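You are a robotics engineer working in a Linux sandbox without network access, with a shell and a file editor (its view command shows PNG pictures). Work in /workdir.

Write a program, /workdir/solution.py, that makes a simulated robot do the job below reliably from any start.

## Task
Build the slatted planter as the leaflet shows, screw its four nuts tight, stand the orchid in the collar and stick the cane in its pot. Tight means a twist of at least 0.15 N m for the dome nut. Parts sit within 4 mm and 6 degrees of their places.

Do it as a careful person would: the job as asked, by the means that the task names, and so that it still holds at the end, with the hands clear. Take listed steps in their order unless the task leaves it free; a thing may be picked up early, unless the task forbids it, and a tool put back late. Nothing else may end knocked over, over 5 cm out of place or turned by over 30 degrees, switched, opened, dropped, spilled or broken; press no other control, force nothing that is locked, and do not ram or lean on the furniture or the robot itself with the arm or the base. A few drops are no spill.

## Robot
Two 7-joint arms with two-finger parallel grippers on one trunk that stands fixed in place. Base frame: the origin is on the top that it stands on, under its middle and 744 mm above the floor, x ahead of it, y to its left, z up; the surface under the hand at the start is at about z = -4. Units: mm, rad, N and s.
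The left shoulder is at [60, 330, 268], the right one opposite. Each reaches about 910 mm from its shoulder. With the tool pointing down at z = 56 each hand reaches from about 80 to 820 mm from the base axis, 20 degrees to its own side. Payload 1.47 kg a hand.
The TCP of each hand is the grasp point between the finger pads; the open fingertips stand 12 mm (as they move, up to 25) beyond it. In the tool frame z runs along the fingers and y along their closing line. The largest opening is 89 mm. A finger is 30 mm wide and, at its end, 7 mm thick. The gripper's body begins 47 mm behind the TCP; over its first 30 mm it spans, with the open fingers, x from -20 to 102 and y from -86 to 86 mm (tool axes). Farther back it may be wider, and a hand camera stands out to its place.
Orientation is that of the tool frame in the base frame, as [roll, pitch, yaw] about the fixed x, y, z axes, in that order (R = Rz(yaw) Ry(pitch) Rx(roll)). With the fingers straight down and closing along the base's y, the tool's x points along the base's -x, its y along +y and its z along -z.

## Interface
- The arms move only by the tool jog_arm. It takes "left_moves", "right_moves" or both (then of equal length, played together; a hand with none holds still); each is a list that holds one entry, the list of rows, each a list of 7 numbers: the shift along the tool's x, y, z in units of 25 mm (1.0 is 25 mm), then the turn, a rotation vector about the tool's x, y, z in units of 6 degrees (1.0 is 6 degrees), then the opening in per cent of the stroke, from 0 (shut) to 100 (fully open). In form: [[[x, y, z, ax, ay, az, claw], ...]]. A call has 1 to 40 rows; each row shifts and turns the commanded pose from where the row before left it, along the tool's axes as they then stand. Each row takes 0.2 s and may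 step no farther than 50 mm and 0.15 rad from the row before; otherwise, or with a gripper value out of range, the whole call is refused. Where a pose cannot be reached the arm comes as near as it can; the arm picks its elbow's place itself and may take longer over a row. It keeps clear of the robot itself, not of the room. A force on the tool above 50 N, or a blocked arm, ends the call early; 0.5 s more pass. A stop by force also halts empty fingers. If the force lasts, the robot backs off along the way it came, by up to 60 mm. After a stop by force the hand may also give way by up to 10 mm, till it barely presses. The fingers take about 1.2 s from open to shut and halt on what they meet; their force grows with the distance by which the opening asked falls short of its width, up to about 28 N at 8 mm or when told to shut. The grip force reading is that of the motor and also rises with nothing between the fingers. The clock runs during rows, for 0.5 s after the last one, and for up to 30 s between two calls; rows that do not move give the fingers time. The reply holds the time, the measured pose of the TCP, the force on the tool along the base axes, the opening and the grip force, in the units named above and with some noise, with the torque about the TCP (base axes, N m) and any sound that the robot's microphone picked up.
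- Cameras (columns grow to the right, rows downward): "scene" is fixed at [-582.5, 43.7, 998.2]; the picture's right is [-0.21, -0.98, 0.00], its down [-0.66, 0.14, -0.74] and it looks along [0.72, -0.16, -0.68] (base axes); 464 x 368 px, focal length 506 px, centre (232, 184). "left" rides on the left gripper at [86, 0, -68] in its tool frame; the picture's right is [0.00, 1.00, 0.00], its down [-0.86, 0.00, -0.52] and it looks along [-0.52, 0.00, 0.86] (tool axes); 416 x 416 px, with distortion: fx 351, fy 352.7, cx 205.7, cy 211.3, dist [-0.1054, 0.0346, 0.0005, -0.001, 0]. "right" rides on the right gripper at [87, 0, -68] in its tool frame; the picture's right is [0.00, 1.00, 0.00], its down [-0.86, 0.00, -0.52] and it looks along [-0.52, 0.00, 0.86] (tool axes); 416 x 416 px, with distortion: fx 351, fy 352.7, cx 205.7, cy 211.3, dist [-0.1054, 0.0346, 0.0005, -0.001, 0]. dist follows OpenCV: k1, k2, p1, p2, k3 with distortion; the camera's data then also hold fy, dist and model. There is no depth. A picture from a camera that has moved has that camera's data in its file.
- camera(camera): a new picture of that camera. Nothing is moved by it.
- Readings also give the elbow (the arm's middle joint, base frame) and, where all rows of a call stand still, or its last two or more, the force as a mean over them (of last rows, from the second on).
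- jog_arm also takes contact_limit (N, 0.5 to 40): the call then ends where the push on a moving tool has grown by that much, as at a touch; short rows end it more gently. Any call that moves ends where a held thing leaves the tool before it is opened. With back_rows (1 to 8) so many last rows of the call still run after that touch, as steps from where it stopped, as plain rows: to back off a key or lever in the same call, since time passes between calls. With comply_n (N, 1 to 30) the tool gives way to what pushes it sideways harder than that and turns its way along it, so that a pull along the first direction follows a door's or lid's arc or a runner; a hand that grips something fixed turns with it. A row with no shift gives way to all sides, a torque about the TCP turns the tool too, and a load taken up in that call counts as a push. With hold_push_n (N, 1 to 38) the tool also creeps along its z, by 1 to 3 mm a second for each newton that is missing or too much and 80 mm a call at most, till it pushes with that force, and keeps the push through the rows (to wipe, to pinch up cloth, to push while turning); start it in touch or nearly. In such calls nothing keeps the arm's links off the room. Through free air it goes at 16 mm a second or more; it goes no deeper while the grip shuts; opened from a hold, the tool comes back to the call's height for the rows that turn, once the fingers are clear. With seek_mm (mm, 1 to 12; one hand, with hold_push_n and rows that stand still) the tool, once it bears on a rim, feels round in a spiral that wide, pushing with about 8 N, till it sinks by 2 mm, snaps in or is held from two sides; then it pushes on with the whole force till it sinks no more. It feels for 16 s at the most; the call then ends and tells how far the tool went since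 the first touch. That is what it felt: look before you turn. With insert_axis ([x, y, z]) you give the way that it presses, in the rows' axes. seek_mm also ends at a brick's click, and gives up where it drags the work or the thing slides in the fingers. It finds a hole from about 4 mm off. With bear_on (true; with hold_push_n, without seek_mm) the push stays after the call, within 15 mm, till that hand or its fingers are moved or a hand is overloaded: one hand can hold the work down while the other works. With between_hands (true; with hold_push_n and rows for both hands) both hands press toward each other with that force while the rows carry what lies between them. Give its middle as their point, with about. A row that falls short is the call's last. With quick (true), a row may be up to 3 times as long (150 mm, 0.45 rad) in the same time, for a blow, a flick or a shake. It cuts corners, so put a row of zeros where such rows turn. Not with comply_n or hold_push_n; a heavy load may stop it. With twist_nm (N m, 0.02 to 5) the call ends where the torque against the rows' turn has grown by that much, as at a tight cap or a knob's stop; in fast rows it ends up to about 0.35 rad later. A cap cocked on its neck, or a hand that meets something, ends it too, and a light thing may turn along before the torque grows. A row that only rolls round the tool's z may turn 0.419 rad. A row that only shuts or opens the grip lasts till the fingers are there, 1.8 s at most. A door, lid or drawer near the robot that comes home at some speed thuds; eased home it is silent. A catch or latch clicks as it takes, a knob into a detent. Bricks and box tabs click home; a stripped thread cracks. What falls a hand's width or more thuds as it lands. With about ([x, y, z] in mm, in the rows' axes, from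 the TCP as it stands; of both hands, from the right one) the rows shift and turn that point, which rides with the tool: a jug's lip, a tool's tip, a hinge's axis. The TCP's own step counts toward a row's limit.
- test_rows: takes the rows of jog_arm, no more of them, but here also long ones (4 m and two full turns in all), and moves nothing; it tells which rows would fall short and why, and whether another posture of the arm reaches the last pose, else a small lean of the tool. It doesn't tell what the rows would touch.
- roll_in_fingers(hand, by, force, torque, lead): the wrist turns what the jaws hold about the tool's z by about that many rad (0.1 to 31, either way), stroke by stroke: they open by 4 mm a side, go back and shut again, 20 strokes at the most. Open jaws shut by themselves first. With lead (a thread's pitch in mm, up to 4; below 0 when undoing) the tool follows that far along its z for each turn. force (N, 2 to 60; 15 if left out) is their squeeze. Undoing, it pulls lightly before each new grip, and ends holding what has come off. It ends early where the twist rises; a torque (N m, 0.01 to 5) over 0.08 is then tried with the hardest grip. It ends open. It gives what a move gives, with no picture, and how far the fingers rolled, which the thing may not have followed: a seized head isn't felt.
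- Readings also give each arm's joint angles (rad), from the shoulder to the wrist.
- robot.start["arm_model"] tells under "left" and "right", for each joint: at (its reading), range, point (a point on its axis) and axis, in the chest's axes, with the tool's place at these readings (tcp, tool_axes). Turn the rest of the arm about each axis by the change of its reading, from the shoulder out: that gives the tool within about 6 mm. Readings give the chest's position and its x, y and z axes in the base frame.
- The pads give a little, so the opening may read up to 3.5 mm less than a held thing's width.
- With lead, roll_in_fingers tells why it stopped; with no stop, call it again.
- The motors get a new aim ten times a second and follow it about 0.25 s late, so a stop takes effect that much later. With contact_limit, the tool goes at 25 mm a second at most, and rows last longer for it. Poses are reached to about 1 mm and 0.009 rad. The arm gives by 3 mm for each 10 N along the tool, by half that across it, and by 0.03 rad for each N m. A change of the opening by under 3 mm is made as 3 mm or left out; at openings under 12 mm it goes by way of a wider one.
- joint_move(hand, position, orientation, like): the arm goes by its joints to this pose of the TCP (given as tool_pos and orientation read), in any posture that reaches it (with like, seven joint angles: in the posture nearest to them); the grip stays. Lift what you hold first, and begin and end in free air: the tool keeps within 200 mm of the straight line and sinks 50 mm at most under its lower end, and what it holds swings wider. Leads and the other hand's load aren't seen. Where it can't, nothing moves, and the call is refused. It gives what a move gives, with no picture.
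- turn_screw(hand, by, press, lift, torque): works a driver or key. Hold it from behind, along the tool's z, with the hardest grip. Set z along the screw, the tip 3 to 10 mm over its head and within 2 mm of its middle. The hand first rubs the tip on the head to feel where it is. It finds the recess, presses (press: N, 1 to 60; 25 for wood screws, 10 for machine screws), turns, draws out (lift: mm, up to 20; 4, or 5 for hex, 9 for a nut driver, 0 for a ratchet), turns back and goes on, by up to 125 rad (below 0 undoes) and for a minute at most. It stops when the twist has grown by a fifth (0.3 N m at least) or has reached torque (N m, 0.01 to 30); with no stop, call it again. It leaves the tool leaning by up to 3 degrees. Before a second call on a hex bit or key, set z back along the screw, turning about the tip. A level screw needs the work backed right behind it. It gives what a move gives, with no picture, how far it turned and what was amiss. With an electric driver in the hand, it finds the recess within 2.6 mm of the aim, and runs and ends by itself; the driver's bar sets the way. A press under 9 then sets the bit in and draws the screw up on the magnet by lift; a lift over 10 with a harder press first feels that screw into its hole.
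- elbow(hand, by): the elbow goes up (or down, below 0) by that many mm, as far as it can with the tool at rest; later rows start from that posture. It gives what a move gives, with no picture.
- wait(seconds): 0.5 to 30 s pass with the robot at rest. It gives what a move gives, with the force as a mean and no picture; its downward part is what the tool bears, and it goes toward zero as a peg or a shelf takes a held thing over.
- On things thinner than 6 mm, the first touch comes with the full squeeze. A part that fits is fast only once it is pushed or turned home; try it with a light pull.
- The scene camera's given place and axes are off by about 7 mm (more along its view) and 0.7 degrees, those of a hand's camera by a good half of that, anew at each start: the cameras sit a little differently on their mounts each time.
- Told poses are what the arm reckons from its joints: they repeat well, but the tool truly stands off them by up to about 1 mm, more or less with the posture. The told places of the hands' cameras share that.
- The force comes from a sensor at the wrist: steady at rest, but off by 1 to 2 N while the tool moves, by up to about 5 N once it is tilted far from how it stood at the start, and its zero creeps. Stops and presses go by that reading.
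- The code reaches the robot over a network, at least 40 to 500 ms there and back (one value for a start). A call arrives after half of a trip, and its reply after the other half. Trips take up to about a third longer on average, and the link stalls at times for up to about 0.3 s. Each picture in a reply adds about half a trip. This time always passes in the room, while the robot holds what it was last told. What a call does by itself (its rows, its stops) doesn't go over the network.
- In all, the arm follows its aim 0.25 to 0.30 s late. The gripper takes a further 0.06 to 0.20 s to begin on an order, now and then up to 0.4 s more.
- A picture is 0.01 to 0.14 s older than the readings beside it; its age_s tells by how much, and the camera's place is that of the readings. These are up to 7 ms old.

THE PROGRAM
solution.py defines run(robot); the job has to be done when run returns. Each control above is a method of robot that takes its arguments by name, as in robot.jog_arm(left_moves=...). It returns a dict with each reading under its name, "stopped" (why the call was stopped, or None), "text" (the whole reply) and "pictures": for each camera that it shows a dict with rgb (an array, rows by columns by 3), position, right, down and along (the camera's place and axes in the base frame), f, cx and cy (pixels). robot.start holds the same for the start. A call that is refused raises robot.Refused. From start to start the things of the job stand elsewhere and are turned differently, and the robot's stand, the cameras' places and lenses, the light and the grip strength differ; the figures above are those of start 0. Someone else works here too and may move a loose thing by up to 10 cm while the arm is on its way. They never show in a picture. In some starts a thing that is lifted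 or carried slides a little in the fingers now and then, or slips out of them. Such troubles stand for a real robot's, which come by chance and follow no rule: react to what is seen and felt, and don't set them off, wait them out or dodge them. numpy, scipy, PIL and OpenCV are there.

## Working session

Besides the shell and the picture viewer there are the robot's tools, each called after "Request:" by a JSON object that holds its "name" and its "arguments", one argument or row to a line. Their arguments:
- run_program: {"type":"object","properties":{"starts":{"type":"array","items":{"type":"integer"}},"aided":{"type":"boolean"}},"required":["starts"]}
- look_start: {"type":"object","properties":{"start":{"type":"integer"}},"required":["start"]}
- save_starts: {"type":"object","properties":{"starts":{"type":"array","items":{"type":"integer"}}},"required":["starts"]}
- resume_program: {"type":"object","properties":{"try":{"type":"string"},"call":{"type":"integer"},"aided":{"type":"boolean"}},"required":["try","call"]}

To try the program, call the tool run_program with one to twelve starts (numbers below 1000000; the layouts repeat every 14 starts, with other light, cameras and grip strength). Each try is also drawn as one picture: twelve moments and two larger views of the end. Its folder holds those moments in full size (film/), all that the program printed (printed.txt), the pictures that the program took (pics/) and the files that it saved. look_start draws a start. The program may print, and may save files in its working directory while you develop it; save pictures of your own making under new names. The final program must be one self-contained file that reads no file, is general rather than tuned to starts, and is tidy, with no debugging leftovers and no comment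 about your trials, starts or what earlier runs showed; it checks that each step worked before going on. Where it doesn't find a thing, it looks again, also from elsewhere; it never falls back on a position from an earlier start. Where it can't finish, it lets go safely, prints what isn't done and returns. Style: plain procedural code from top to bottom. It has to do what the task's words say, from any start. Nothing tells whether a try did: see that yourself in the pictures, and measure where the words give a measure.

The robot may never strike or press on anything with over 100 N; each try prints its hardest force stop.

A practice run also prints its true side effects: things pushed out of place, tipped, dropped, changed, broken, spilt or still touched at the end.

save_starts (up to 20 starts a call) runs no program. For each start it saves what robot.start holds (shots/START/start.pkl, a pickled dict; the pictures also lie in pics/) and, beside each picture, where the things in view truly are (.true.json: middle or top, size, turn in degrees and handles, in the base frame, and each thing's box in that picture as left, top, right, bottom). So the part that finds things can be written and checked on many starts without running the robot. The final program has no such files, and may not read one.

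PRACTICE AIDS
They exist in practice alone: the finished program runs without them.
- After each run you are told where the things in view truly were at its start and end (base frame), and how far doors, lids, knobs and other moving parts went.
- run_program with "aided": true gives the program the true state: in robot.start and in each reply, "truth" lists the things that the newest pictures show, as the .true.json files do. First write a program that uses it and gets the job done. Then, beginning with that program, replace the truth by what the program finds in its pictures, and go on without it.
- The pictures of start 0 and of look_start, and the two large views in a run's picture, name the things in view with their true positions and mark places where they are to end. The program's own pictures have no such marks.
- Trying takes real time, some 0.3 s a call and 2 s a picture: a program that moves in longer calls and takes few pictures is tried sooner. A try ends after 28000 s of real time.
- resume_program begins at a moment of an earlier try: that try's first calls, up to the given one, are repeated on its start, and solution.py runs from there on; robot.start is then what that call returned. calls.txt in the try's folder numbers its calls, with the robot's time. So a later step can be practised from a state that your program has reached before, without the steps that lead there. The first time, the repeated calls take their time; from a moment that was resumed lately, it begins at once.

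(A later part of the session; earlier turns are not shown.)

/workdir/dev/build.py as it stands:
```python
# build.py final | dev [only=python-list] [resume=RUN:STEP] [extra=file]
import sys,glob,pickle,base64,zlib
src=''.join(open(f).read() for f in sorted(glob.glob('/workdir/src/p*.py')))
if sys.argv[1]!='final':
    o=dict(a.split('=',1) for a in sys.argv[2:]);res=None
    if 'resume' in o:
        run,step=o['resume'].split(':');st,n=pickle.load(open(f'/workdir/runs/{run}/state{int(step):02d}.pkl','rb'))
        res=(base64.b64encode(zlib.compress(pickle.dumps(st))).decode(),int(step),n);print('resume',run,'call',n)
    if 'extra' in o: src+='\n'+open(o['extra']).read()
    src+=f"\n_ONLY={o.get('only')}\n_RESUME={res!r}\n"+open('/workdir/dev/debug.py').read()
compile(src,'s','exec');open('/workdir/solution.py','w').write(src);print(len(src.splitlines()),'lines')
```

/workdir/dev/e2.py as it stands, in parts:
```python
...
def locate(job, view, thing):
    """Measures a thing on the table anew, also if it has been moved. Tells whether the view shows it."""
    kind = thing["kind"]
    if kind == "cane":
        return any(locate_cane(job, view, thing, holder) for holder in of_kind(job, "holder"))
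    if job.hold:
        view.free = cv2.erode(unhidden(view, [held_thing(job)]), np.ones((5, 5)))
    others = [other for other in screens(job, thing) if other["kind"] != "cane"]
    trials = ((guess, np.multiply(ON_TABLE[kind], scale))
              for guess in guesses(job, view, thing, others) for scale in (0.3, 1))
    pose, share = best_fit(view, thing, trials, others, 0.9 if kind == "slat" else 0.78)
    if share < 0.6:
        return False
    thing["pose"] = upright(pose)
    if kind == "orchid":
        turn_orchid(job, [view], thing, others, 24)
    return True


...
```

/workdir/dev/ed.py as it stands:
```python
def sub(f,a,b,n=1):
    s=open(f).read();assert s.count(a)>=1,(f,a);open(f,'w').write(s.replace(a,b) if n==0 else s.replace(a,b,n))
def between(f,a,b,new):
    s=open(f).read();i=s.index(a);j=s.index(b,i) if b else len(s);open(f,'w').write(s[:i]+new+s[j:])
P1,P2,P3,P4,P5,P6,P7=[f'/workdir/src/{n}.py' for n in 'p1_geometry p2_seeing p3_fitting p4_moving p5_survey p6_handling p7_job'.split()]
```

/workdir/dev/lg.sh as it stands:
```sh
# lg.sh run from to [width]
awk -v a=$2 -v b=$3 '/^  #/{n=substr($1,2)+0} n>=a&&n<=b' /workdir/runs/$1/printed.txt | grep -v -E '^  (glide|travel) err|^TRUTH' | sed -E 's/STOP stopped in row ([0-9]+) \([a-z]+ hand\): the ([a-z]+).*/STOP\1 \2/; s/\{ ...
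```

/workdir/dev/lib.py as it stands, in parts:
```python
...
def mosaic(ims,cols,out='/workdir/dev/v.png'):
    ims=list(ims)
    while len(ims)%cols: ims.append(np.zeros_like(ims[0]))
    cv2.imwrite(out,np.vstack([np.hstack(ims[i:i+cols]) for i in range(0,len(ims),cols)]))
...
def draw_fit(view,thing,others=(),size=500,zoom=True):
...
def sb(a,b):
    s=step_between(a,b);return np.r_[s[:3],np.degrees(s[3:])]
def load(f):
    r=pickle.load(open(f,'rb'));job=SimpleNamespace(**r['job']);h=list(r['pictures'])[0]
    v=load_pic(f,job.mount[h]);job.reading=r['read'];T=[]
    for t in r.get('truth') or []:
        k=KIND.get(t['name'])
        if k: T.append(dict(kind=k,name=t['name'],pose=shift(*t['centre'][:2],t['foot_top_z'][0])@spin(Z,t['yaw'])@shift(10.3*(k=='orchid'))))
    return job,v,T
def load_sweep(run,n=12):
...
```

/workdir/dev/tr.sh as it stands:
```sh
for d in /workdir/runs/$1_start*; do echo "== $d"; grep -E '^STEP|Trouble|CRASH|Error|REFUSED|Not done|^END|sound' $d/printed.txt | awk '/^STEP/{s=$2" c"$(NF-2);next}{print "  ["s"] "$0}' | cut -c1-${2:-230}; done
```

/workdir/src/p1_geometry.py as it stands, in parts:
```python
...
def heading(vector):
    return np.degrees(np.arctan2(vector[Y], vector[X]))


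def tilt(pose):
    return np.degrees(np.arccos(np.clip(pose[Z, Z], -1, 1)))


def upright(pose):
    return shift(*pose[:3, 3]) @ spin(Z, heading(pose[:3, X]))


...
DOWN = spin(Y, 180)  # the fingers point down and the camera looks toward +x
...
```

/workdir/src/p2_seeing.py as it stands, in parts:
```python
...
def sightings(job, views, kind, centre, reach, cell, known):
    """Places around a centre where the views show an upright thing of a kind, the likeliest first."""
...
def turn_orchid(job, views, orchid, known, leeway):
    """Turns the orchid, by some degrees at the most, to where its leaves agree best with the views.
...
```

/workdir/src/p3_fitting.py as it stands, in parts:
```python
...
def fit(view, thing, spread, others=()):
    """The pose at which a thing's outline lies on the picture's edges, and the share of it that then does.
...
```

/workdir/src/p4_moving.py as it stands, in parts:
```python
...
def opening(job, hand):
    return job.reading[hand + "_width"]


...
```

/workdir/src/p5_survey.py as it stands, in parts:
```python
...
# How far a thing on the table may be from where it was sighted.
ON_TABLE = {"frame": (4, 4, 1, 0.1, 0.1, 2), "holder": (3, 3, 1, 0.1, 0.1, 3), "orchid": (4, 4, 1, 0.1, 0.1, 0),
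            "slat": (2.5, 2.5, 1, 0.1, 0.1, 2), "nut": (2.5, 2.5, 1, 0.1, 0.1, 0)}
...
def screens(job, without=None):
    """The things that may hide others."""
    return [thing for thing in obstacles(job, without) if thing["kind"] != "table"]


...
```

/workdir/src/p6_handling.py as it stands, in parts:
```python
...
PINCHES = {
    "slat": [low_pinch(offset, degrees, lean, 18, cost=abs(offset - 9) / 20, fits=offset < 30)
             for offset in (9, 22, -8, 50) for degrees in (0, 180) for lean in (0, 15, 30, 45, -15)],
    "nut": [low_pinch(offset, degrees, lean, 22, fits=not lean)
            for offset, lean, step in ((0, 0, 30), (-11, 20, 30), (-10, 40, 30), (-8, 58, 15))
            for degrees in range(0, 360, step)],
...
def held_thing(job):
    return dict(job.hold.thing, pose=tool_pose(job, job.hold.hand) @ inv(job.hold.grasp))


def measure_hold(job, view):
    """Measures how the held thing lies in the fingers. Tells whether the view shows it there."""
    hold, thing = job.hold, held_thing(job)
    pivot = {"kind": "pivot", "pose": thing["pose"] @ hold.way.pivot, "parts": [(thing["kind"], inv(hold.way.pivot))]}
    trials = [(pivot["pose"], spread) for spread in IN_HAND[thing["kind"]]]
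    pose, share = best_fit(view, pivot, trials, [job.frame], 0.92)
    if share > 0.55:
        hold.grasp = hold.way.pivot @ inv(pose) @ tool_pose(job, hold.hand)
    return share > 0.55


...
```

```bash
cd /workdir/dev; cat > e5.py <<'E'
from ed import *
sub(P5,'"orchid": (4, 4, 1, 0.1, 0.1, 0)','"orchid": (4, 4, 1, 0.1, 0.1, 4)')
sub(P5,'''        turn_orchid(job, [view], thing, others, 24)
''','''        turn_orchid(job, [view], thing, others, 24)
        thing["pose"] = upright(fit(view, thing, (1, 1, 1, 0.1, 0.1, 4), others)[0])
''')
E
python3 e5.py; cat > t50.py <<'E'
# replay all in-hand measurements of a batch with the current code
from lib import *
import re
R={}
for d in sorted(glob.glob(f'/workdir/runs/{sys.argv[1]}_start*')):
    for f in sorted(glob.glob(d+'/v*.pkl')):
        r=pickle.load(open(f,'rb'));h=r['job']['hold']
        if not h or h.thing['kind'] not in sys.argv[2:]: continue
        job,v,T=load(f);h=job.hold;k=h.thing['kind']
        w=[w for w in PINCHES[k] if abs(w.grasp-h.way.grasp).max()<1e-6]
        if not w or opening(job,h.hand)<4: continue
        h.way=w[0];g=h.grasp.copy();p0=held_thing(job)['pose']
        import lib
        S=[];_f=lib.fit
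        def ff(*a): r=_f(*a);S.append(round(r[1],2));return r
        lib.fit=ff;ok=measure_hold(job,v);lib.fit=_f
        dd=sb(p0,held_thing(job)['pose'])
        R.setdefault(k,[]).append(np.r_[dd,max(S)])
        if k in('cane','orchid') or not ok or len(S)>1 and k=='slat': print(d[-2:],f[-8:-4],k,'lean %d'%tilt(h.way.grasp@DOWN),dd,S)
for k in R: print(k,len(R[k]),np.std(R[k],0),np.percentile(np.array(R[k])[:,6],[5,25,50]))
E
python3 t50.py 020 cane orchid slat nut
```

```text
26 0651 orchid lean 19 [-1.38 -0.    0.   -0.13  0.48  0.  ] [np.float64(0.75), np.float64(0.73)]
26 0654 orchid lean 19 [ 0.72 -0.62 -0.74 -0.05 -0.01 -0.  ] [np.float64(0.75), np.float64(0.73)]
26 0671 cane lean 0 [-2.45  0.71  0.21  0.37  1.06  0.  ] [np.float64(0.91), np.float64(0.89)]
26 0673 cane lean 0 [-0.29 -0.66 -1.25 -0.55 -0.66  0.  ] [np.float64(0.89), np.float64(0.95)]
26 0676 cane lean 0 [ 8.15 -3.51 -0.38 -2.41 -4.67 -0.  ] [np.float64(0.76), np.float64(0.95)]
29 0157 slat lean 0 [-0.62 -0.07  0.52 -0.01  0.06 -0.04] [np.float64(0.91), np.float64(0.91), np.float64(0.91)]
31 0225 slat lean 29 [-1.15  0.33 -2.45  0.01 10.46  0.52] [np.float64(0.79), np.float64(0.79), np.float64(0.85)]
31 0246 slat lean 29 [  4.42   1.39   0.41  -0.06 -14.     2.91] [np.float64(0.35), np.float64(0.42), np.float64(0.94)]
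31 0248 slat lean 29 [  4.87   0.71   0.7   -0.04 -16.11   1.83] [np.float64(0.35), np.float64(0.4), np.float64(0.89)]
31 0250 slat lean 29 [  4.8    1.3    1.1   -0.05 -16.57   1.83] [np.float64(0.36), np.float64(0.36), np.float64(0.85)]
32 0674 orchid lean 64 [-0.52 -0.29  0.31  0.31 -0.23 -0.  ] [np.float64(0.71), np.float64(0.72)]
32 0692 orchid lean 19 [-1.33 -0.2  -0.52 -0.06  0.67  0.  ] [np.float64(0.72), np.float64(0.72)]
32 0695 orchid lean 19 [ 0.92  0.57 -0.22  0.19 -0.11 -0.  ] [np.float64(0.71), np.float64(0.7)]
32 0713 cane lean 29 [ 2.2  -1.04 -0.16 -0.39 -1.   -0.  ] [np.float64(0.98)]
32 0715 cane lean 29 [-2.18  0.01 -0.76  0.12  3.52 -0.  ] [np.float64(0.8), np.float64(0.83)]
32 0718 cane lean 29 [0. 0. 0. 0. 0. 0.] [np.float64(0.49), np.float64(0.52)]
32 0721 cane lean 29 [-10.67   5.48   0.04   1.86   3.58   0.  ] [np.float64(0.57), np.float64(0.55)]
32 0737 cane lean 29 [-6.11 -1.5  -0.05 -0.8   3.66  0.  ] [np.float64(0.62), np.float64(0.55)]
32 0753 cane lean 29 [-11.34   1.03   0.05   0.72   2.53  -0.  ] [np.float64(0.67), np.float64(0.48)]
35 0317 slat lean 14 [ 0.15  0.49  1.07 -0.    0.2   0.02] [np.float64(0.8), np.float64(0.79), np.float64(0.8)]
35 0618 orchid lean 19 [-0.34 -0.02  0.01 -0.07  0.4  -0.  ] [np.float64(0.75), np.float64(0.75)]
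35 0621 orchid lean 19 [ 0.54  0.37  0.41 -0.02  0.01  0.  ] [np.float64(0.62), np.float64(0.7)]
35 0639 cane lean 0 [-0.83  1.55  0.39  0.34  0.37 -0.  ] [np.float64(0.94)]
35 0641 cane lean 0 [-0.43 -0.26 -0.17  0.42  0.38  0.  ] [np.float64(0.87), np.float64(0.87)]
35 0644 cane lean 0 [ 3.5  -7.29  0.18 -3.47 -1.58 -0.  ] [np.float64(0.86), np.float64(0.83)]
37 0154 slat lean 0 [ 0.55  0.37  0.22  0.01 -0.05 -0.01] [np.float64(0.89), np.float64(0.89), np.float64(0.89)]
37 0174 slat lean 0 [-0.05  0.29 -0.6  -0.02 -0.02 -0.  ] [np.float64(0.88), np.float64(0.88), np.float64(0.88)]
37 0372 nut lean 0 [-0. -0.  0.  0. -0. -0.] [np.float64(0.42)]
37 0411 nut lean 0 [ 0. -0.  0. -0.  0.  0.] [np.float64(0.46)]
37 0482 nut lean 0 [ 0.  0.  0.  0. -0.  0.] [np.float64(0.53)]
37 0828 orchid lean 40 [-1.32  0.64 -0.19  0.02  0.45 -0.  ] [np.float64(0.6), np.float64(0.63)]
37 0831 orchid lean 40 [ 0.39 -0.1   0.28  0.19  0.23 -0.  ] [np.float64(0.69), np.float64(0.7)]
37 0848 cane lean 0 [-1.6   0.93  0.46  0.1   0.56 -0.  ] [np.float64(0.98)]
37 0850 cane lean 0 [-0.09 -0.02 -0.36  0.4   0.22  0.  ] [np.float64(0.86), np.float64(0.83)]
37 0853 cane lean 0 [ 0.35  0.29 -0.12  0.06 -0.06 -0.  ] [np.float64(0.73), np.float64(0.74)]
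39 0250 slat lean 0 [ 0.32  0.14  0.14 -0.03 -0.13 -0.06] [np.float64(0.92), np.float64(0.91), np.float64(0.91)]
39 0868 orchid lean 19 [-0.66  0.27 -0.16 -0.16  0.34  0.  ] [np.float64(0.71), np.float64(0.71)]
39 0871 orchid lean 19 [ 0.16 -0.03 -0.08  0.01 -0.   -0.  ] [np.float64(0.66), np.float64(0.66)]
39 0889 cane lean 0 [-1.96  1.12  0.16  0.79  0.9   0.  ] [np.float64(0.92), np.float64(0.86)]
39 0892 cane lean 0 [ 0.65  0.29  0.11 -0.17 -0.73 -0.  ] [np.float64(0.92)]
39 0895 cane lean 0 [-0.7   1.01 -1.66 -0.01 -0.24 -0.  ] [np.float64(0.83), np.float64(0.9)]
slat 204 [0.68 0.4  0.57 0.01 2.24 0.33 0.03] [0.93 0.97 1.  ]
nut 118 [0.5  0.58 0.01 0.   0.   0.   0.13] [0.62 0.81 0.89]
orchid 11 [0.82 0.36 0.33 0.14 0.27 0.   0.04] [0.65 0.7  0.71]
cane 18 [4.42 2.43 0.53 1.15 1.98 0.   0.14] [0.56 0.76 0.89]
```

```bash
cd /workdir/dev; cat > t51.py <<'E'
from lib import *
ims=[]
for s,n in ((26,673),(26,676),(35,641),(35,644),(37,853),(39,895)):
    job,v,T=load(f'/workdir/runs/020_start{s}/v{n:04d}.pkl');h=job.hold
    h.way=[w for w in PINCHES['cane'] if abs(w.grasp-h.way.grasp).max()<1e-6][0]
    measure_hold(job,v);ims.append(draw_fit(v,held_thing(job),[job.frame],400))
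mosaic(ims,3)
E
python3 t51.py; ./lg.sh 020_start26 673 684 170;./lg.sh 020_start35 641 652 170
```

```text
bash: ./lg.sh: Permission denied
bash: ./lg.sh: Permission denied
```

View /workdir/dev/v.png

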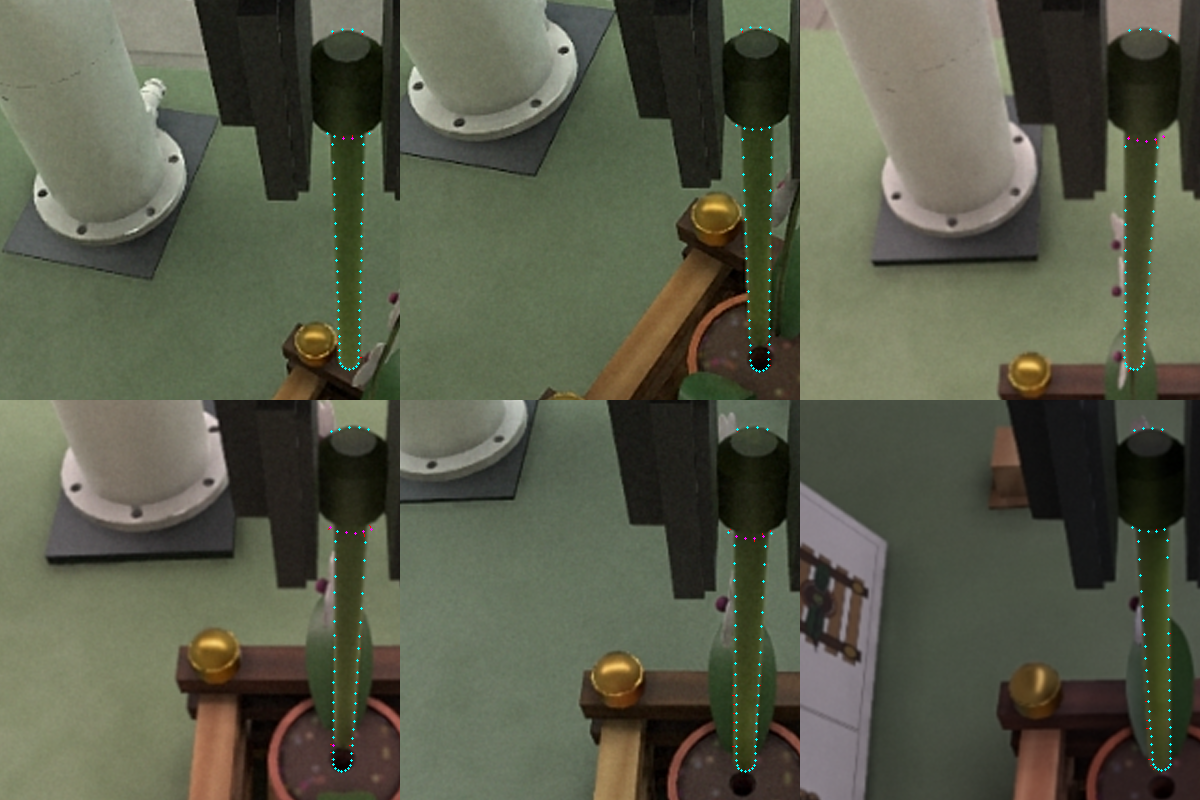

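```bash
cd /workdir/dev; chmod +x *.sh; ./lg.sh 020_start26 671 682 140;./lg.sh 020_start35 639 650 140;./lg.sh 020_start39 889 900 140
```

```text
 #671 pic
 fit cane (283.3 -429.0 55.5 h0.1 t4.2) d[-2.35 0.69 0.33 0.48 1.19 -0. ] share 0.94
 #672 joint r [290.8 -74. 385.9] F [-0.5, 0.2, 0.0] M [0.0, -0.06, 0.01] q7 0.597 w 13.6 27.8 
 #673 pic
 fit cane (282.6 -76.7 244.9 h41.8 t1.3) d[ 0.25 -0.82 0.19 -0.06 -0.08 -0. ] share 0.92
 fit frame (283.4 -77.2 -2.1 h161.5 t0.1) d[-0.15 0.61 -0.06 -0. 0.08 -0.11] share 0.89
 #674 jog_a r [288.9 -75.1 386.2] F [-0.4, 0.4, -0.1] M [-0.02, -0.06, 0.01] q7 0.6 w 13.6 27.4 
 #675 jog_a r [289.6 -75.5 281.3] F [-0.6, 0.5, 0.0] M [-0.05, -0.09, 0.02] q7 0.593 w 13.6 28.6 
 #676 pic
 fit cane (283.5 -76.3 140.4 h41.7 t0.1) d[ 0.13 0.94 0.19 0.02 -0.1 -0. ] share 0.73
 fit frame (283.5 -77.0 -2.0 h161.6 t0.1) d[-0.01 -0.25 0.1 0.02 0.13 0.07] share 0.87
 #677 jog_a r [289.5 -75.2 264.8] F [-0.5, 0.3, -0.4] M [-0.01, -0.07, 0.02] q7 0.593 w 13.6 28.4 
 #678 jog_a r [290. -74.8 259.9] F [-0.4, 0.3, 0.5] M [-0.04, -0.05, 0.01] q7 0.593 w 13.6 28.2 CL3 STOP8 force
 #679 jog_a r [289.4 -75.5 263. ] F [-0.5, 0.5, 0.0] M [-0.04, -0.08, 0.01] q7 0.593 w 13.6 28.0 
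 #680 jog_a r [289.4 -75.4 252.8] F [-0.6, 0.5, 0.2] M [0.0, -0.01, 0.01] q7 0.593 w 13.6 27.8 CL3 
 #681 jog_a r [289.7 -75.2 235.3] F [-0.5, 0.5, -0.1] M [-0.03, -0.08, 0.01] q7 0.593 w 13.6 28.0 CL4 
 #682 jog_a r [289.6 -75.1 228.1] F [-0.4, 0.3, 1.3] M [-0.02, -0.02, 0.03] q7 0.593 w 13.6 27.6 CL3 
 #639 pic
 fit cane (188.7 -512.4 48.8 h0.0 t3.4) d[-0.86 1.57 0.19 0.27 0.35 -0. ] share 0.94
 #640 joint r [ 344.1 -200.4 379.2] F [-0.4, -0.5, -0.6] M [0.1, -0.03, -0.02] q7 0.428 w 13.6 27.1 
 #641 pic
 fit cane (335.9 -200.7 237.4 h58.1 t0.8) d[-0.39 -0.29 -0.11 0.41 0.35 -0. ] share 0.88
 fit frame (336.1 -200.1 -8.5 h-1.9 t0.1) d[ 0.1 0.09 0.19 -0. -0.05 -0.03] share 0.85
 #642 jog_a r [ 344. -200.1 380.3] F [-0.7, 0.0, -0.5] M [0.03, -0.09, -0.03] q7 0.431 w 13.6 28.2 
 #643 jog_a r [ 344. -200.1 275.7] F [-1.0, -0.2, -0.8] M [0.05, -0.14, -0.02] q7 0.426 w 13.6 27.6 
 #644 pic
 fit cane (338.0 -199.8 134.2 h57.9 t0.1) d[-0.37 -0.11 0.33 0.14 0.36 0. ] share 0.76
 fit frame (335.7 -199.9 -8.5 h-2.0 t0.0) d[-0.4 0.15 0.02 0.01 0.03 -0.02] share 0.84
 #645 jog_a r [ 342.9 -199.8 259.6] F [-0.9, -0.1, -0.9] M [0.04, -0.11, -0.02] q7 0.426 w 13.6 27.9 
 #646 jog_a r [ 343. -199.9 248.2] F [-0.7, -0.2, -0.8] M [0.04, -0.04, -0.03] q7 0.426 w 13.6 27.7 CL3 
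 #647 jog_a r [ 343. -199.8 228.8] F [-0.9, 0.0, -0.4] M [0.02, -0.12, -0.03] q7 0.424 w 13.6 27.6 CL4 
 #648 jog_a r [ 343. -199.7 221.3] F [-0.7, 0.0, -0.1] M [0.01, -0.1, -0.02] q7 0.424 w 13.6 28.1 CL3 
 #649 jog_a r [ 343. -199.7 221.3] F [-0.5, 0.0, -0.2] M [0.03, -0.07, -0.02] q7 0.424 w 29.5 0.0 
 NEWPOS orchid cane [338.0, -200.0, 146.0] -51.0 0 [14.0, 14.0, 130.0]
 #650 jog_a r [ 341.6 -200.2 306.6] F [-0.6, 0.1, -0.8] M [0.0, -0.08, -0.02] q7 0.424 w 29.5 0.0 
 #889 pic
 fit cane (411.0 -519.1 56.5 h0.1 t4.2) d[-1.95 1.14 0.05 0.8 0.82 -0. ] share 0.92
 #890 joint r [ 376.4 -186. 436.6] F [0.0, -0.1, 0.0] M [0.02, -0.01, 0.0] q7 -0.941 w 13.7 27.9 
 #891 joint r [ 377.6 -186.6 386.6] F [0.2, 0.0, 0.3] M [-0.01, 0.04, -0.01] q7 -0.946 w 13.7 27.5 
 #892 pic
 fit cane (374.6 -195.5 245.3 h108.3 t0.7) d[ 0.55 0.34 -0.03 -0.18 -0.74 -0. ] share 0.92
 fit frame (375.1 -194.3 -2.0 h78.4 t0.1) d[-0.1 0.29 -0.03 0.05 -0.04 0.08] share 0.84
 #893 jog_a r [ 376.8 -185.3 386.4] F [0.2, -0.2, 0.0] M [0.02, 0.03, -0.01] q7 -0.941 w 13.7 27.7 
 #894 jog_a r [ 376.9 -185.7 281.6] F [0.3, -0.1, 0.2] M [0.01, 0.04, -0.03] q7 -0.942 w 13.7 28.0 
 #895 pic
 fit cane (374.9 -194.3 140.2 h108.2 t0.2) d[-0.02 0.61 -0.06 0.1 0.06 0. ] share 0.83
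 fit frame (374.8 -194.3 -1.9 h78.3 t0.1) d[-0.09 0.33 0.13 0.06 -0.01 -0.07] share 0.83
 #896 jog_a r [ 376.7 -185.6 266.6] F [0.4, -0.2, 0.3] M [0.03, 0.06, -0.02] q7 -0.942 w 13.7 27.6 
 #897 jog_a r [ 377. -185.5 254.2] F [0.3, -0.1, 0.2] M [-0.03, 0.06, -0.01] q7 -0.942 w 13.7 27.9 CL3 
 #898 jog_a r [ 376.7 -185.6 235. ] F [0.4, 0.1, 0.3] M [-0.01, 0.07, 0.0] q7 -0.942 w 13.7 28.0 CL4 
 #899 jog_a r [ 377.4 -185.7 227.9] F [0.3, 0.0, 1.4] M [-0.02, 0.04, -0.02] q7 -0.942 w 13.7 27.5 CL3 
 #900 jog_a r [ 377.3 -185.7 227.9] F [0.2, 0.1, 0.3] M [-0.01, 0.02, -0.01] q7 -0.942 w 29.5 0.0 
 NEWPOS orchid cane [376.0, -196.0, 153.0] 7.0 2 [14.0, 14.0, 130.0]
```

```bash
cd /workdir/dev; cat > e6.py <<'E'
from ed import *
sub(P6,'''    hold, thing = job.hold, held_thing(job)
    pivot =''','''    hold, thing = job.hold, held_thing(job)
    if thing["kind"] == "cane" and norm(thing["pose"][:3, 3] - job.frame["pose"][:3, 3]) < 200:
        return False  # so near the pot, the hole in the soil would pass for the cane's tip
    pivot =''')
E
python3 e6.py; cat > t52.py <<'E'
from lib import *
for d in sorted(glob.glob('/workdir/runs/020_start*')):
    run=d.split('/')[-1]
    try: job,views,things=load_sweep(run)
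    except Exception as e: print(run,e);continue
    L=[t for t in things if t['kind']=='leaflet'];O=[t for t in things if t['kind']=='orchid']
    s=sightings(job,views,'leaflet',np.array([250,0]),950,8,screens(job))
    o=dict(O[0]);turn_orchid(job,views,o,screens(job),180)
    print(run,[(round(t['score'],2),*t['pose'][:2,3].round(),round(heading(t['pose'][:3,0]))) for t in s[:2]],[(*t['pose'][:2,3].round(),round(heading(t['pose'][:3,0]))) for t in L],'orchid dyaw %.0f'%sb(o['pose'],O[0]['pose'])[5])
E
python3 t52.py | sed 's/np.float64//g'; timeout 500 python3 dry.py 0 3
```

```text
020_start26 [((0.69), (506.0), (-24.0), 3)] [((508.0), (-26.0), 5)] orchid dyaw -0
020_start27 [((0.68), (530.0), (240.0), 3), ((0.45), (530.0), (320.0), 0)] [((533.0), (244.0), 3)] orchid dyaw -2
020_start28 [Errno 2] No such file or directory: '/workdir/runs/020_start28/state01.pkl'
020_start29 [((0.71), (506.0), (-232.0), -3), ((0.49), (514.0), (-152.0), -3)] [((514.0), (-234.0), -2)] orchid dyaw -0
020_start31 [((0.7), (562.0), (-104.0), -12), ((0.55), (578.0), (-48.0), -15)] [((572.0), (-100.0), -11)] orchid dyaw 2
020_start32 [((0.58), (514.0), (320.0), 96), ((0.43), (442.0), (312.0), 93)] [((516.0), (319.0), 96)] orchid dyaw -0
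020_start34 [Errno 2] No such file or directory: '/workdir/runs/020_start34/state01.pkl'
020_start35 [((0.67), (522.0), (-152.0), -12)] [((527.0), (-158.0), -10)] orchid dyaw -6
020_start36 [((0.71), (586.0), (-72.0), -3)] [((593.0), (-70.0), -1)] orchid dyaw -2
020_start37 [((0.69), (530.0), (-48.0), 0), ((0.4), (538.0), (-144.0), 3)] [((533.0), (-50.0), 2)] orchid dyaw 2
020_start38 [((0.68), (530.0), (-192.0), 3), ((0.38), (730.0), (-32.0), -108)] [] orchid dyaw 6
020_start39 [((0.64), (530.0), (-272.0), -3)] [((535.0), (-265.0), -3)] orchid dyaw -0
0 r r r r r r r r3.2/14 r r | r>t270 p0.5 | r>t300 p0.5 | l>l>t270 p0.6 | r>l>t300 p0.6 | r4.5/64>r | r total 70s
3 l l l l l r r r l r | l>t270 p0.5 | l>t300 p1.4 | l>t270 p1.8 | l>t120 p4.4 | l | l total 37s
```

```bash
cd /workdir; python3 dev/build.py dev resume=020_start36:11 'only=[11]'
```

```text
resume 020_start36 call 286
1846 lines
```

Request:
{"name": "resume_program", "arguments": {
  "try": "020_start36",
  "call": 286,
  "aided": true
}}

```text
start 36: the program ran to its end; ended at 711 s after 79 calls; force stops 0; side effects: none; picture: runs/022_start36/film.png
truly, at the start (base frame, mm): planter frame middle [467.0, -45.0, 43.0], turned 158.0 degrees; dark slat middle [190.0, 140.0, -3.0], turned -35.0 degrees; dark slat middle [372.0, 144.0, -3.0], turned -103.0 degrees; pale slat middle [247.0, -138.0, -3.0], turned -178.0 degrees; pale slat middle [475.0, -253.0, -3.0], turned 36.0 degrees; dark slat middle [236.0, -22.0, -3.0], turned -76.0 degrees; dark slat middle [256.0, 383.0, -3.0], turned 112.0 degrees; pale slat middle [343.0, -514.0, -3.0], turned 13.0 degrees; pale slat middle [207.0, -320.0, -3.0], turned -55.0 degrees; dark slat middle [557.0, 282.0, -3.0],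 turned 95.0 degrees; dark slat middle [449.0, 368.0, -3.0], turned -178.0 degrees; potted orchid middle [526.0, -403.0, 93.0], turned -166.0 degrees; orchid cane middle [324.0, -397.0, 59.0], turned -84.0 degrees; dome nut middle [309.0, 38.0, -1.0], turned 85.0 degrees; dome nut middle [325.0, -51.0, -1.0], turned 53.0 degrees; dome nut middle [337.0, 422.0, -1.0], turned -101.0 degrees
truly, at the end (base frame, mm): planter frame middle [469.0, -46.0, 43.0], turned 158.0 degrees; dark slat middle [418.0, -25.0, 51.0], turned -112.0 degrees; dark slat middle [418.0, -25.0, 23.0], turned -112.0 degrees; pale slat middle [491.0, 6.0, 65.0], turned 158.0 degrees; pale slat middle [490.0, 6.0, 37.0], turned -22.0 degrees; pale slat middle [448.0, -97.0, 37.0], turned -22.0 degrees; pale slat middle [449.0, -98.0, 65.0], turned 158.0 degrees; dark slat middle [417.0, -25.0, 79.0], turned 68.0 degrees; potted orchid middle [526.0, -403.0, 93.0], turned -166.0 degrees; orchid cane middle [324.0, -397.0, 59.0], turned -84.0 degrees; dome nut middle [309.0, 38.0, -1.0], turned 85.0 degrees; dome nut middle [325.0, -51.0, -1.0], turned 53.0 degrees; dome nut middle [337.0, 422.0, -1.0], turned -101.0 degrees
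```

```bash
cd /workdir; dev/tr.sh 022; dev/lg.sh 022_start36 293 312 130; dev/lg.sh 022_start36 338 400 130
```

```text
== /workdir/runs/022_start36
  [11 c286] END real 1057s calls 365
 #293 jog_a r [543.1 160.9 18.3] F [-0.3, 0.1, 0.0] oF-1 M [-0.01, -0.05, 0.03] q7 0.267 w 21.3 23.1 
 #294 jog_a r [543.6 160.5 63.4] F [-0.4, 0.3, -0.2] oF-1 M [-0.03, -0.05, 0.02] q7 0.267 w 21.3 22.8 
 #295 pic
 fit pivot (543.8 160.1 37.9 h-150.0 t0.1) d[ 0.14 0.03 -0.01 0. 0. 0. ] share 0.96
 #296 joint r [557.6 74.6 163.6] F [-0.3, 0.4, -0.3] oF-1 M [-0.04, -0.04, 0.01] q7 -0.145 w 21.3 22.5 
 #297 joint r [542. -14.5 150.8] F [-0.4, 0.3, -0.2] oF-1 M [-0.03, -0.05, 0.02] q7 -0.571 w 21.3 23.0 
 #298 pic
 fit pivot (542.4 -14.0 125.3 h-112.6 t0.3) d[-0.6 -0.25 0. 0. -0. 0. ] share 1.00
 fit frame (468.9 -44.7 -10.1 h157.5 t0.0) d[ 0.19 -0.31 -0.39 0.01 0. -0. ] share 0.83
 #299 jog_a r [547.8 -18.1 129.2] F [-0.4, 0.5, -0.3] oF-1 M [-0.07, -0.05, 0.02] q7 -0.578 w 21.3 23.2 
 #300 jog_a r [547.8 -17.8 123.8] F [-0.7, 0.1, 0.5] oF-1 M [-0.03, -0.05, 0.02] q7 -0.576 w 21.3 23.1 {'contact_limit': 2.5} STOP
 #301 jog_a r [548. -17.7 127.4] F [-0.4, 0.1, -0.6] oF-1 M [0.0, -0.05, 0.02] q7 -0.576 w 21.3 23.5 
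 #302 jog_a r [541.5 -14.5 127.9] F [-0.3, 0.1, -0.4] oF-1 M [-0.02, -0.04, 0.02] q7 -0.565 w 21.3 23.2 CL4 
 #303 jog_a r [541.6 -14.5 119.9] F [-0.5, -0.4, 1.8] oF-1 M [-0.05, 0.05, 0.02] q7 -0.565 w 21.3 23.3 {'contact_limit': 2.5} 
 #304 jog_a r [541.6 -14.5 119.9] F [0.3, 0.3, 0.6] oF-1 M [-0.03, 0.02, 0.01] q7 -0.565 w 21.3 22.9 CL3 STOP4 force
 #305 jog_a l [145.3 648.5 430.1] F [-0.7, -0.1, -0.6] oF0 M [0.01, -0.11, 0.01] q7 0.066 w 0.0 18.2 
 #306 joint l [433.7 697.2 279.9] F [0.5, 0.4, 0.8] oF0 M [-0.08, 0.12, 0.01] q7 -0.298 w 0.0 18.3 
 #307 joint l [569.3 362.6 170.3] F [1.4, 0.3, 1.4] oF0 M [-0.07, 0.29, 0.0] q7 -0.176 w 0.0 18.8 
 #308 joint l [341.2 16.7 151.3] F [2.3, -1.2, 1.6] oF0 M [0.21, 0.3, -0.11] q7 -0.007 w 0.0 18.1 
 #309 jog_a l [395.7 -37.3 115.5] F [2.2, -0.9, 1.6] oF0 M [0.19, 0.3, -0.11] q7 -0.024 w 0.0 17.8 
 #310 jog_a l [395.5 -37.4 109.4] F [2.4, -0.8, 2.1] oF0 M [0.16, 0.28, -0.14] q7 -0.024 w 0.0 17.2 CL3 STOP8 force
 #311 jog_a l [395.5 -37.6 109.1] F [0.0, 1.8, 12.2] oF-0 M [0.11, 0.22, -0.13] q7 -0.024 w 0.0 17.0 {'hold_push_n': 12, 'bear_on'
 #312 jog_a r [541.7 -14.6 119.4] F [-0.9, -0.2, 2.1] oF12 M [-0.04, 0.04, 0.0] q7 2.393 w 21.3 23.1 {'twist_nm': 0.1} 
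 #338 jog_a r [541.3 -14.9 114.5] F [-0.1, 0.1, 0.0] oF13 M [-0.03, 0.0, 0.01] q7 -2.016 w 35.6 0.0 
 #339 jog_a r [541.4 -14.9 114.6] F [0.8, 0.9, -0.1] oF13 M [-0.03, 0.0, 0.03] q7 -2.014 w 21.3 22.9 
 #340 jog_a r [542.1 -15.3 113.9] F [0.0, -2.3, 0.3] oF12 M [-0.05, -0.03, 0.03] q7 2.398 w 21.3 22.9 {'twist_nm': 0.1} 
 #341 jog_a r [541.6 -14.2 113.9] F [0.1, 0.1, 0.1] oF12 M [-0.02, 0.04, 0.01] q7 2.398 w 35.6 0.0 
 #342 jog_a r [541.7 -14.4 114.7] F [-0.2, 0.2, -0.2] oF12 M [-0.04, -0.01, 0.01] q7 -2.009 w 35.6 0.1 
 #343 jog_a r [541.8 -14.6 114.4] F [-0.1, -0.2, -0.2] oF12 M [0.02, 0.0, 0.03] q7 -2.007 w 21.3 23.0 
 #344 jog_a r [542.5 -14.7 114.2] F [0.1, -0.2, -0.1] oF13 M [-0.02, -0.01, -0.12] q7 -0.599 w 21.3 23.2 {'twist_nm': 0.1} STOP6 t
 #345 jog_a r [542.4 -14.6 114.3] F [-0.2, 0.2, -0.1] oF12 M [-0.02, -0.02, 0.01] q7 -0.599 w 35.6 0.1 
 #346 jog_a r [542.7 -14.4 114.6] F [-0.1, 0.1, 0.2] oF12 M [0.0, -0.03, 0.01] q7 -1.581 w 35.6 0.0 
 #347 jog_a r [542.2 -14.6 113.8] F [-1.6, -1.2, -0.1] oF12 M [0.01, 0.0, 0.03] q7 -1.58 w 22.7 22.6 
 #348 jog_a r [542.2 -14.6 113.8] F [-0.4, -0.2, 0.0] oF12 M [0.01, 0.01, 0.03] q7 -1.531 w 22.4 23.5 
 #349 jog_a r [542.4 -14.8 113.8] F [-0.1, -0.1, -0.2] oF13 M [0.01, -0.03, 0.01] q7 -1.478 w 22.4 22.8 
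 #350 jog_a r [542.2 -14.6 113.8] F [0.1, 0.2, -0.2] oF12 M [-0.01, 0.02, 0.0] q7 -1.428 w 22.1 23.0 
 #351 jog_a r [542.2 -14.4 113.8] F [0.0, 0.4, -0.1] oF13 M [-0.04, -0.01, -0.05] q7 -1.377 w 21.6 22.6 
 #352 jog_a r [542.3 -14.5 113.8] F [0.0, 0.3, 0.0] oF12 M [-0.02, -0.01, 0.12] q7 -1.332 w 21.3 23.1 
 #353 jog_a r [542.2 -14.6 113.8] F [0.1, 0.1, -0.2] oF13 M [-0.04, 0.06, 0.17] q7 -1.29 w 21.3 23.3 
 #354 jog_a r [542.2 -14.6 113.8] F [0.1, -0.1, -0.1] oF13 M [0.0, -0.02, 0.2] q7 -1.241 w 21.3 22.8 
 #355 jog_a r [542.3 -14.5 113.8] F [0.2, -0.1, 0.0] oF13 M [-0.02, -0.01, 0.22] q7 -1.189 w 21.6 22.6 
 #356 jog_a r [542.3 -14.4 113.8] F [0.2, -0.1, -0.2] oF13 M [0.0, 0.0, 0.27] q7 -1.138 w 21.6 23.1 
 #357 jog_a r [542.3 -14.5 113.8] F [-0.1, 0.1, -0.3] oF13 M [-0.01, -0.01, 0.02] q7 -1.138 w 35.6 0.0 
 #358 jog_a r [541.4 -15. 199.6] F [-0.3, 0.1, -0.1] oF13 M [-0.01, -0.03, 0.01] q7 -1.159 w 35.6 0.1 
 #359 jog_a l [395.6 -37.3 117.2] F [2.6, -0.9, 1.5] oF-0 M [0.19, 0.3, -0.15] q7 -0.03 w 0.0 18.3 
 #360 jog_a l [340.7 16.9 153.2] F [2.6, -1.0, 1.5] oF-0 M [0.2, 0.31, -0.14] q7 -0.016 w 0.0 17.5 
 #361 joint l [549.9 357. 181.3] F [1.4, 0.1, 1.2] oF-0 M [-0.03, 0.27, 0.03] q7 -0.159 w 0.0 18.4 
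 #362 joint l [398.2 666.2 280.8] F [0.7, 0.1, 1.0] oF-0 M [-0.05, 0.16, 0.02] q7 -0.225 w 0.0 18.5 
 #363 joint l [145. 648.6 429.9] F [-0.6, 0.3, -0.9] oF-0 M [-0.04, -0.11, 0.0] q7 0.066 w 0.0 18.1 
 #364 joint r [ 499. -496.2 338.3] F [-0.1, 0.3, -0.1] oF-0 M [-0.04, 0.0, 0.0] q7 -0.553 w 35.6 0.0 
 #365 joint r [ 144.7 -648.7 429.9] F [0.1, 0.0, -0.1] oF-1 M [0.02, 0.02, 0.02] q7 0.066 w 35.6 0.0 
The planter is finished.
END real 1057s calls 365
 
```

```bash
cd /workdir; python3 dev/build.py dev; rm -rf src_bak5; cp -r src src_bak5; df -h /workdir | tail -1
```

```text
1846 lines
/dev/vda        252G  4.3G   77G   6% /
```

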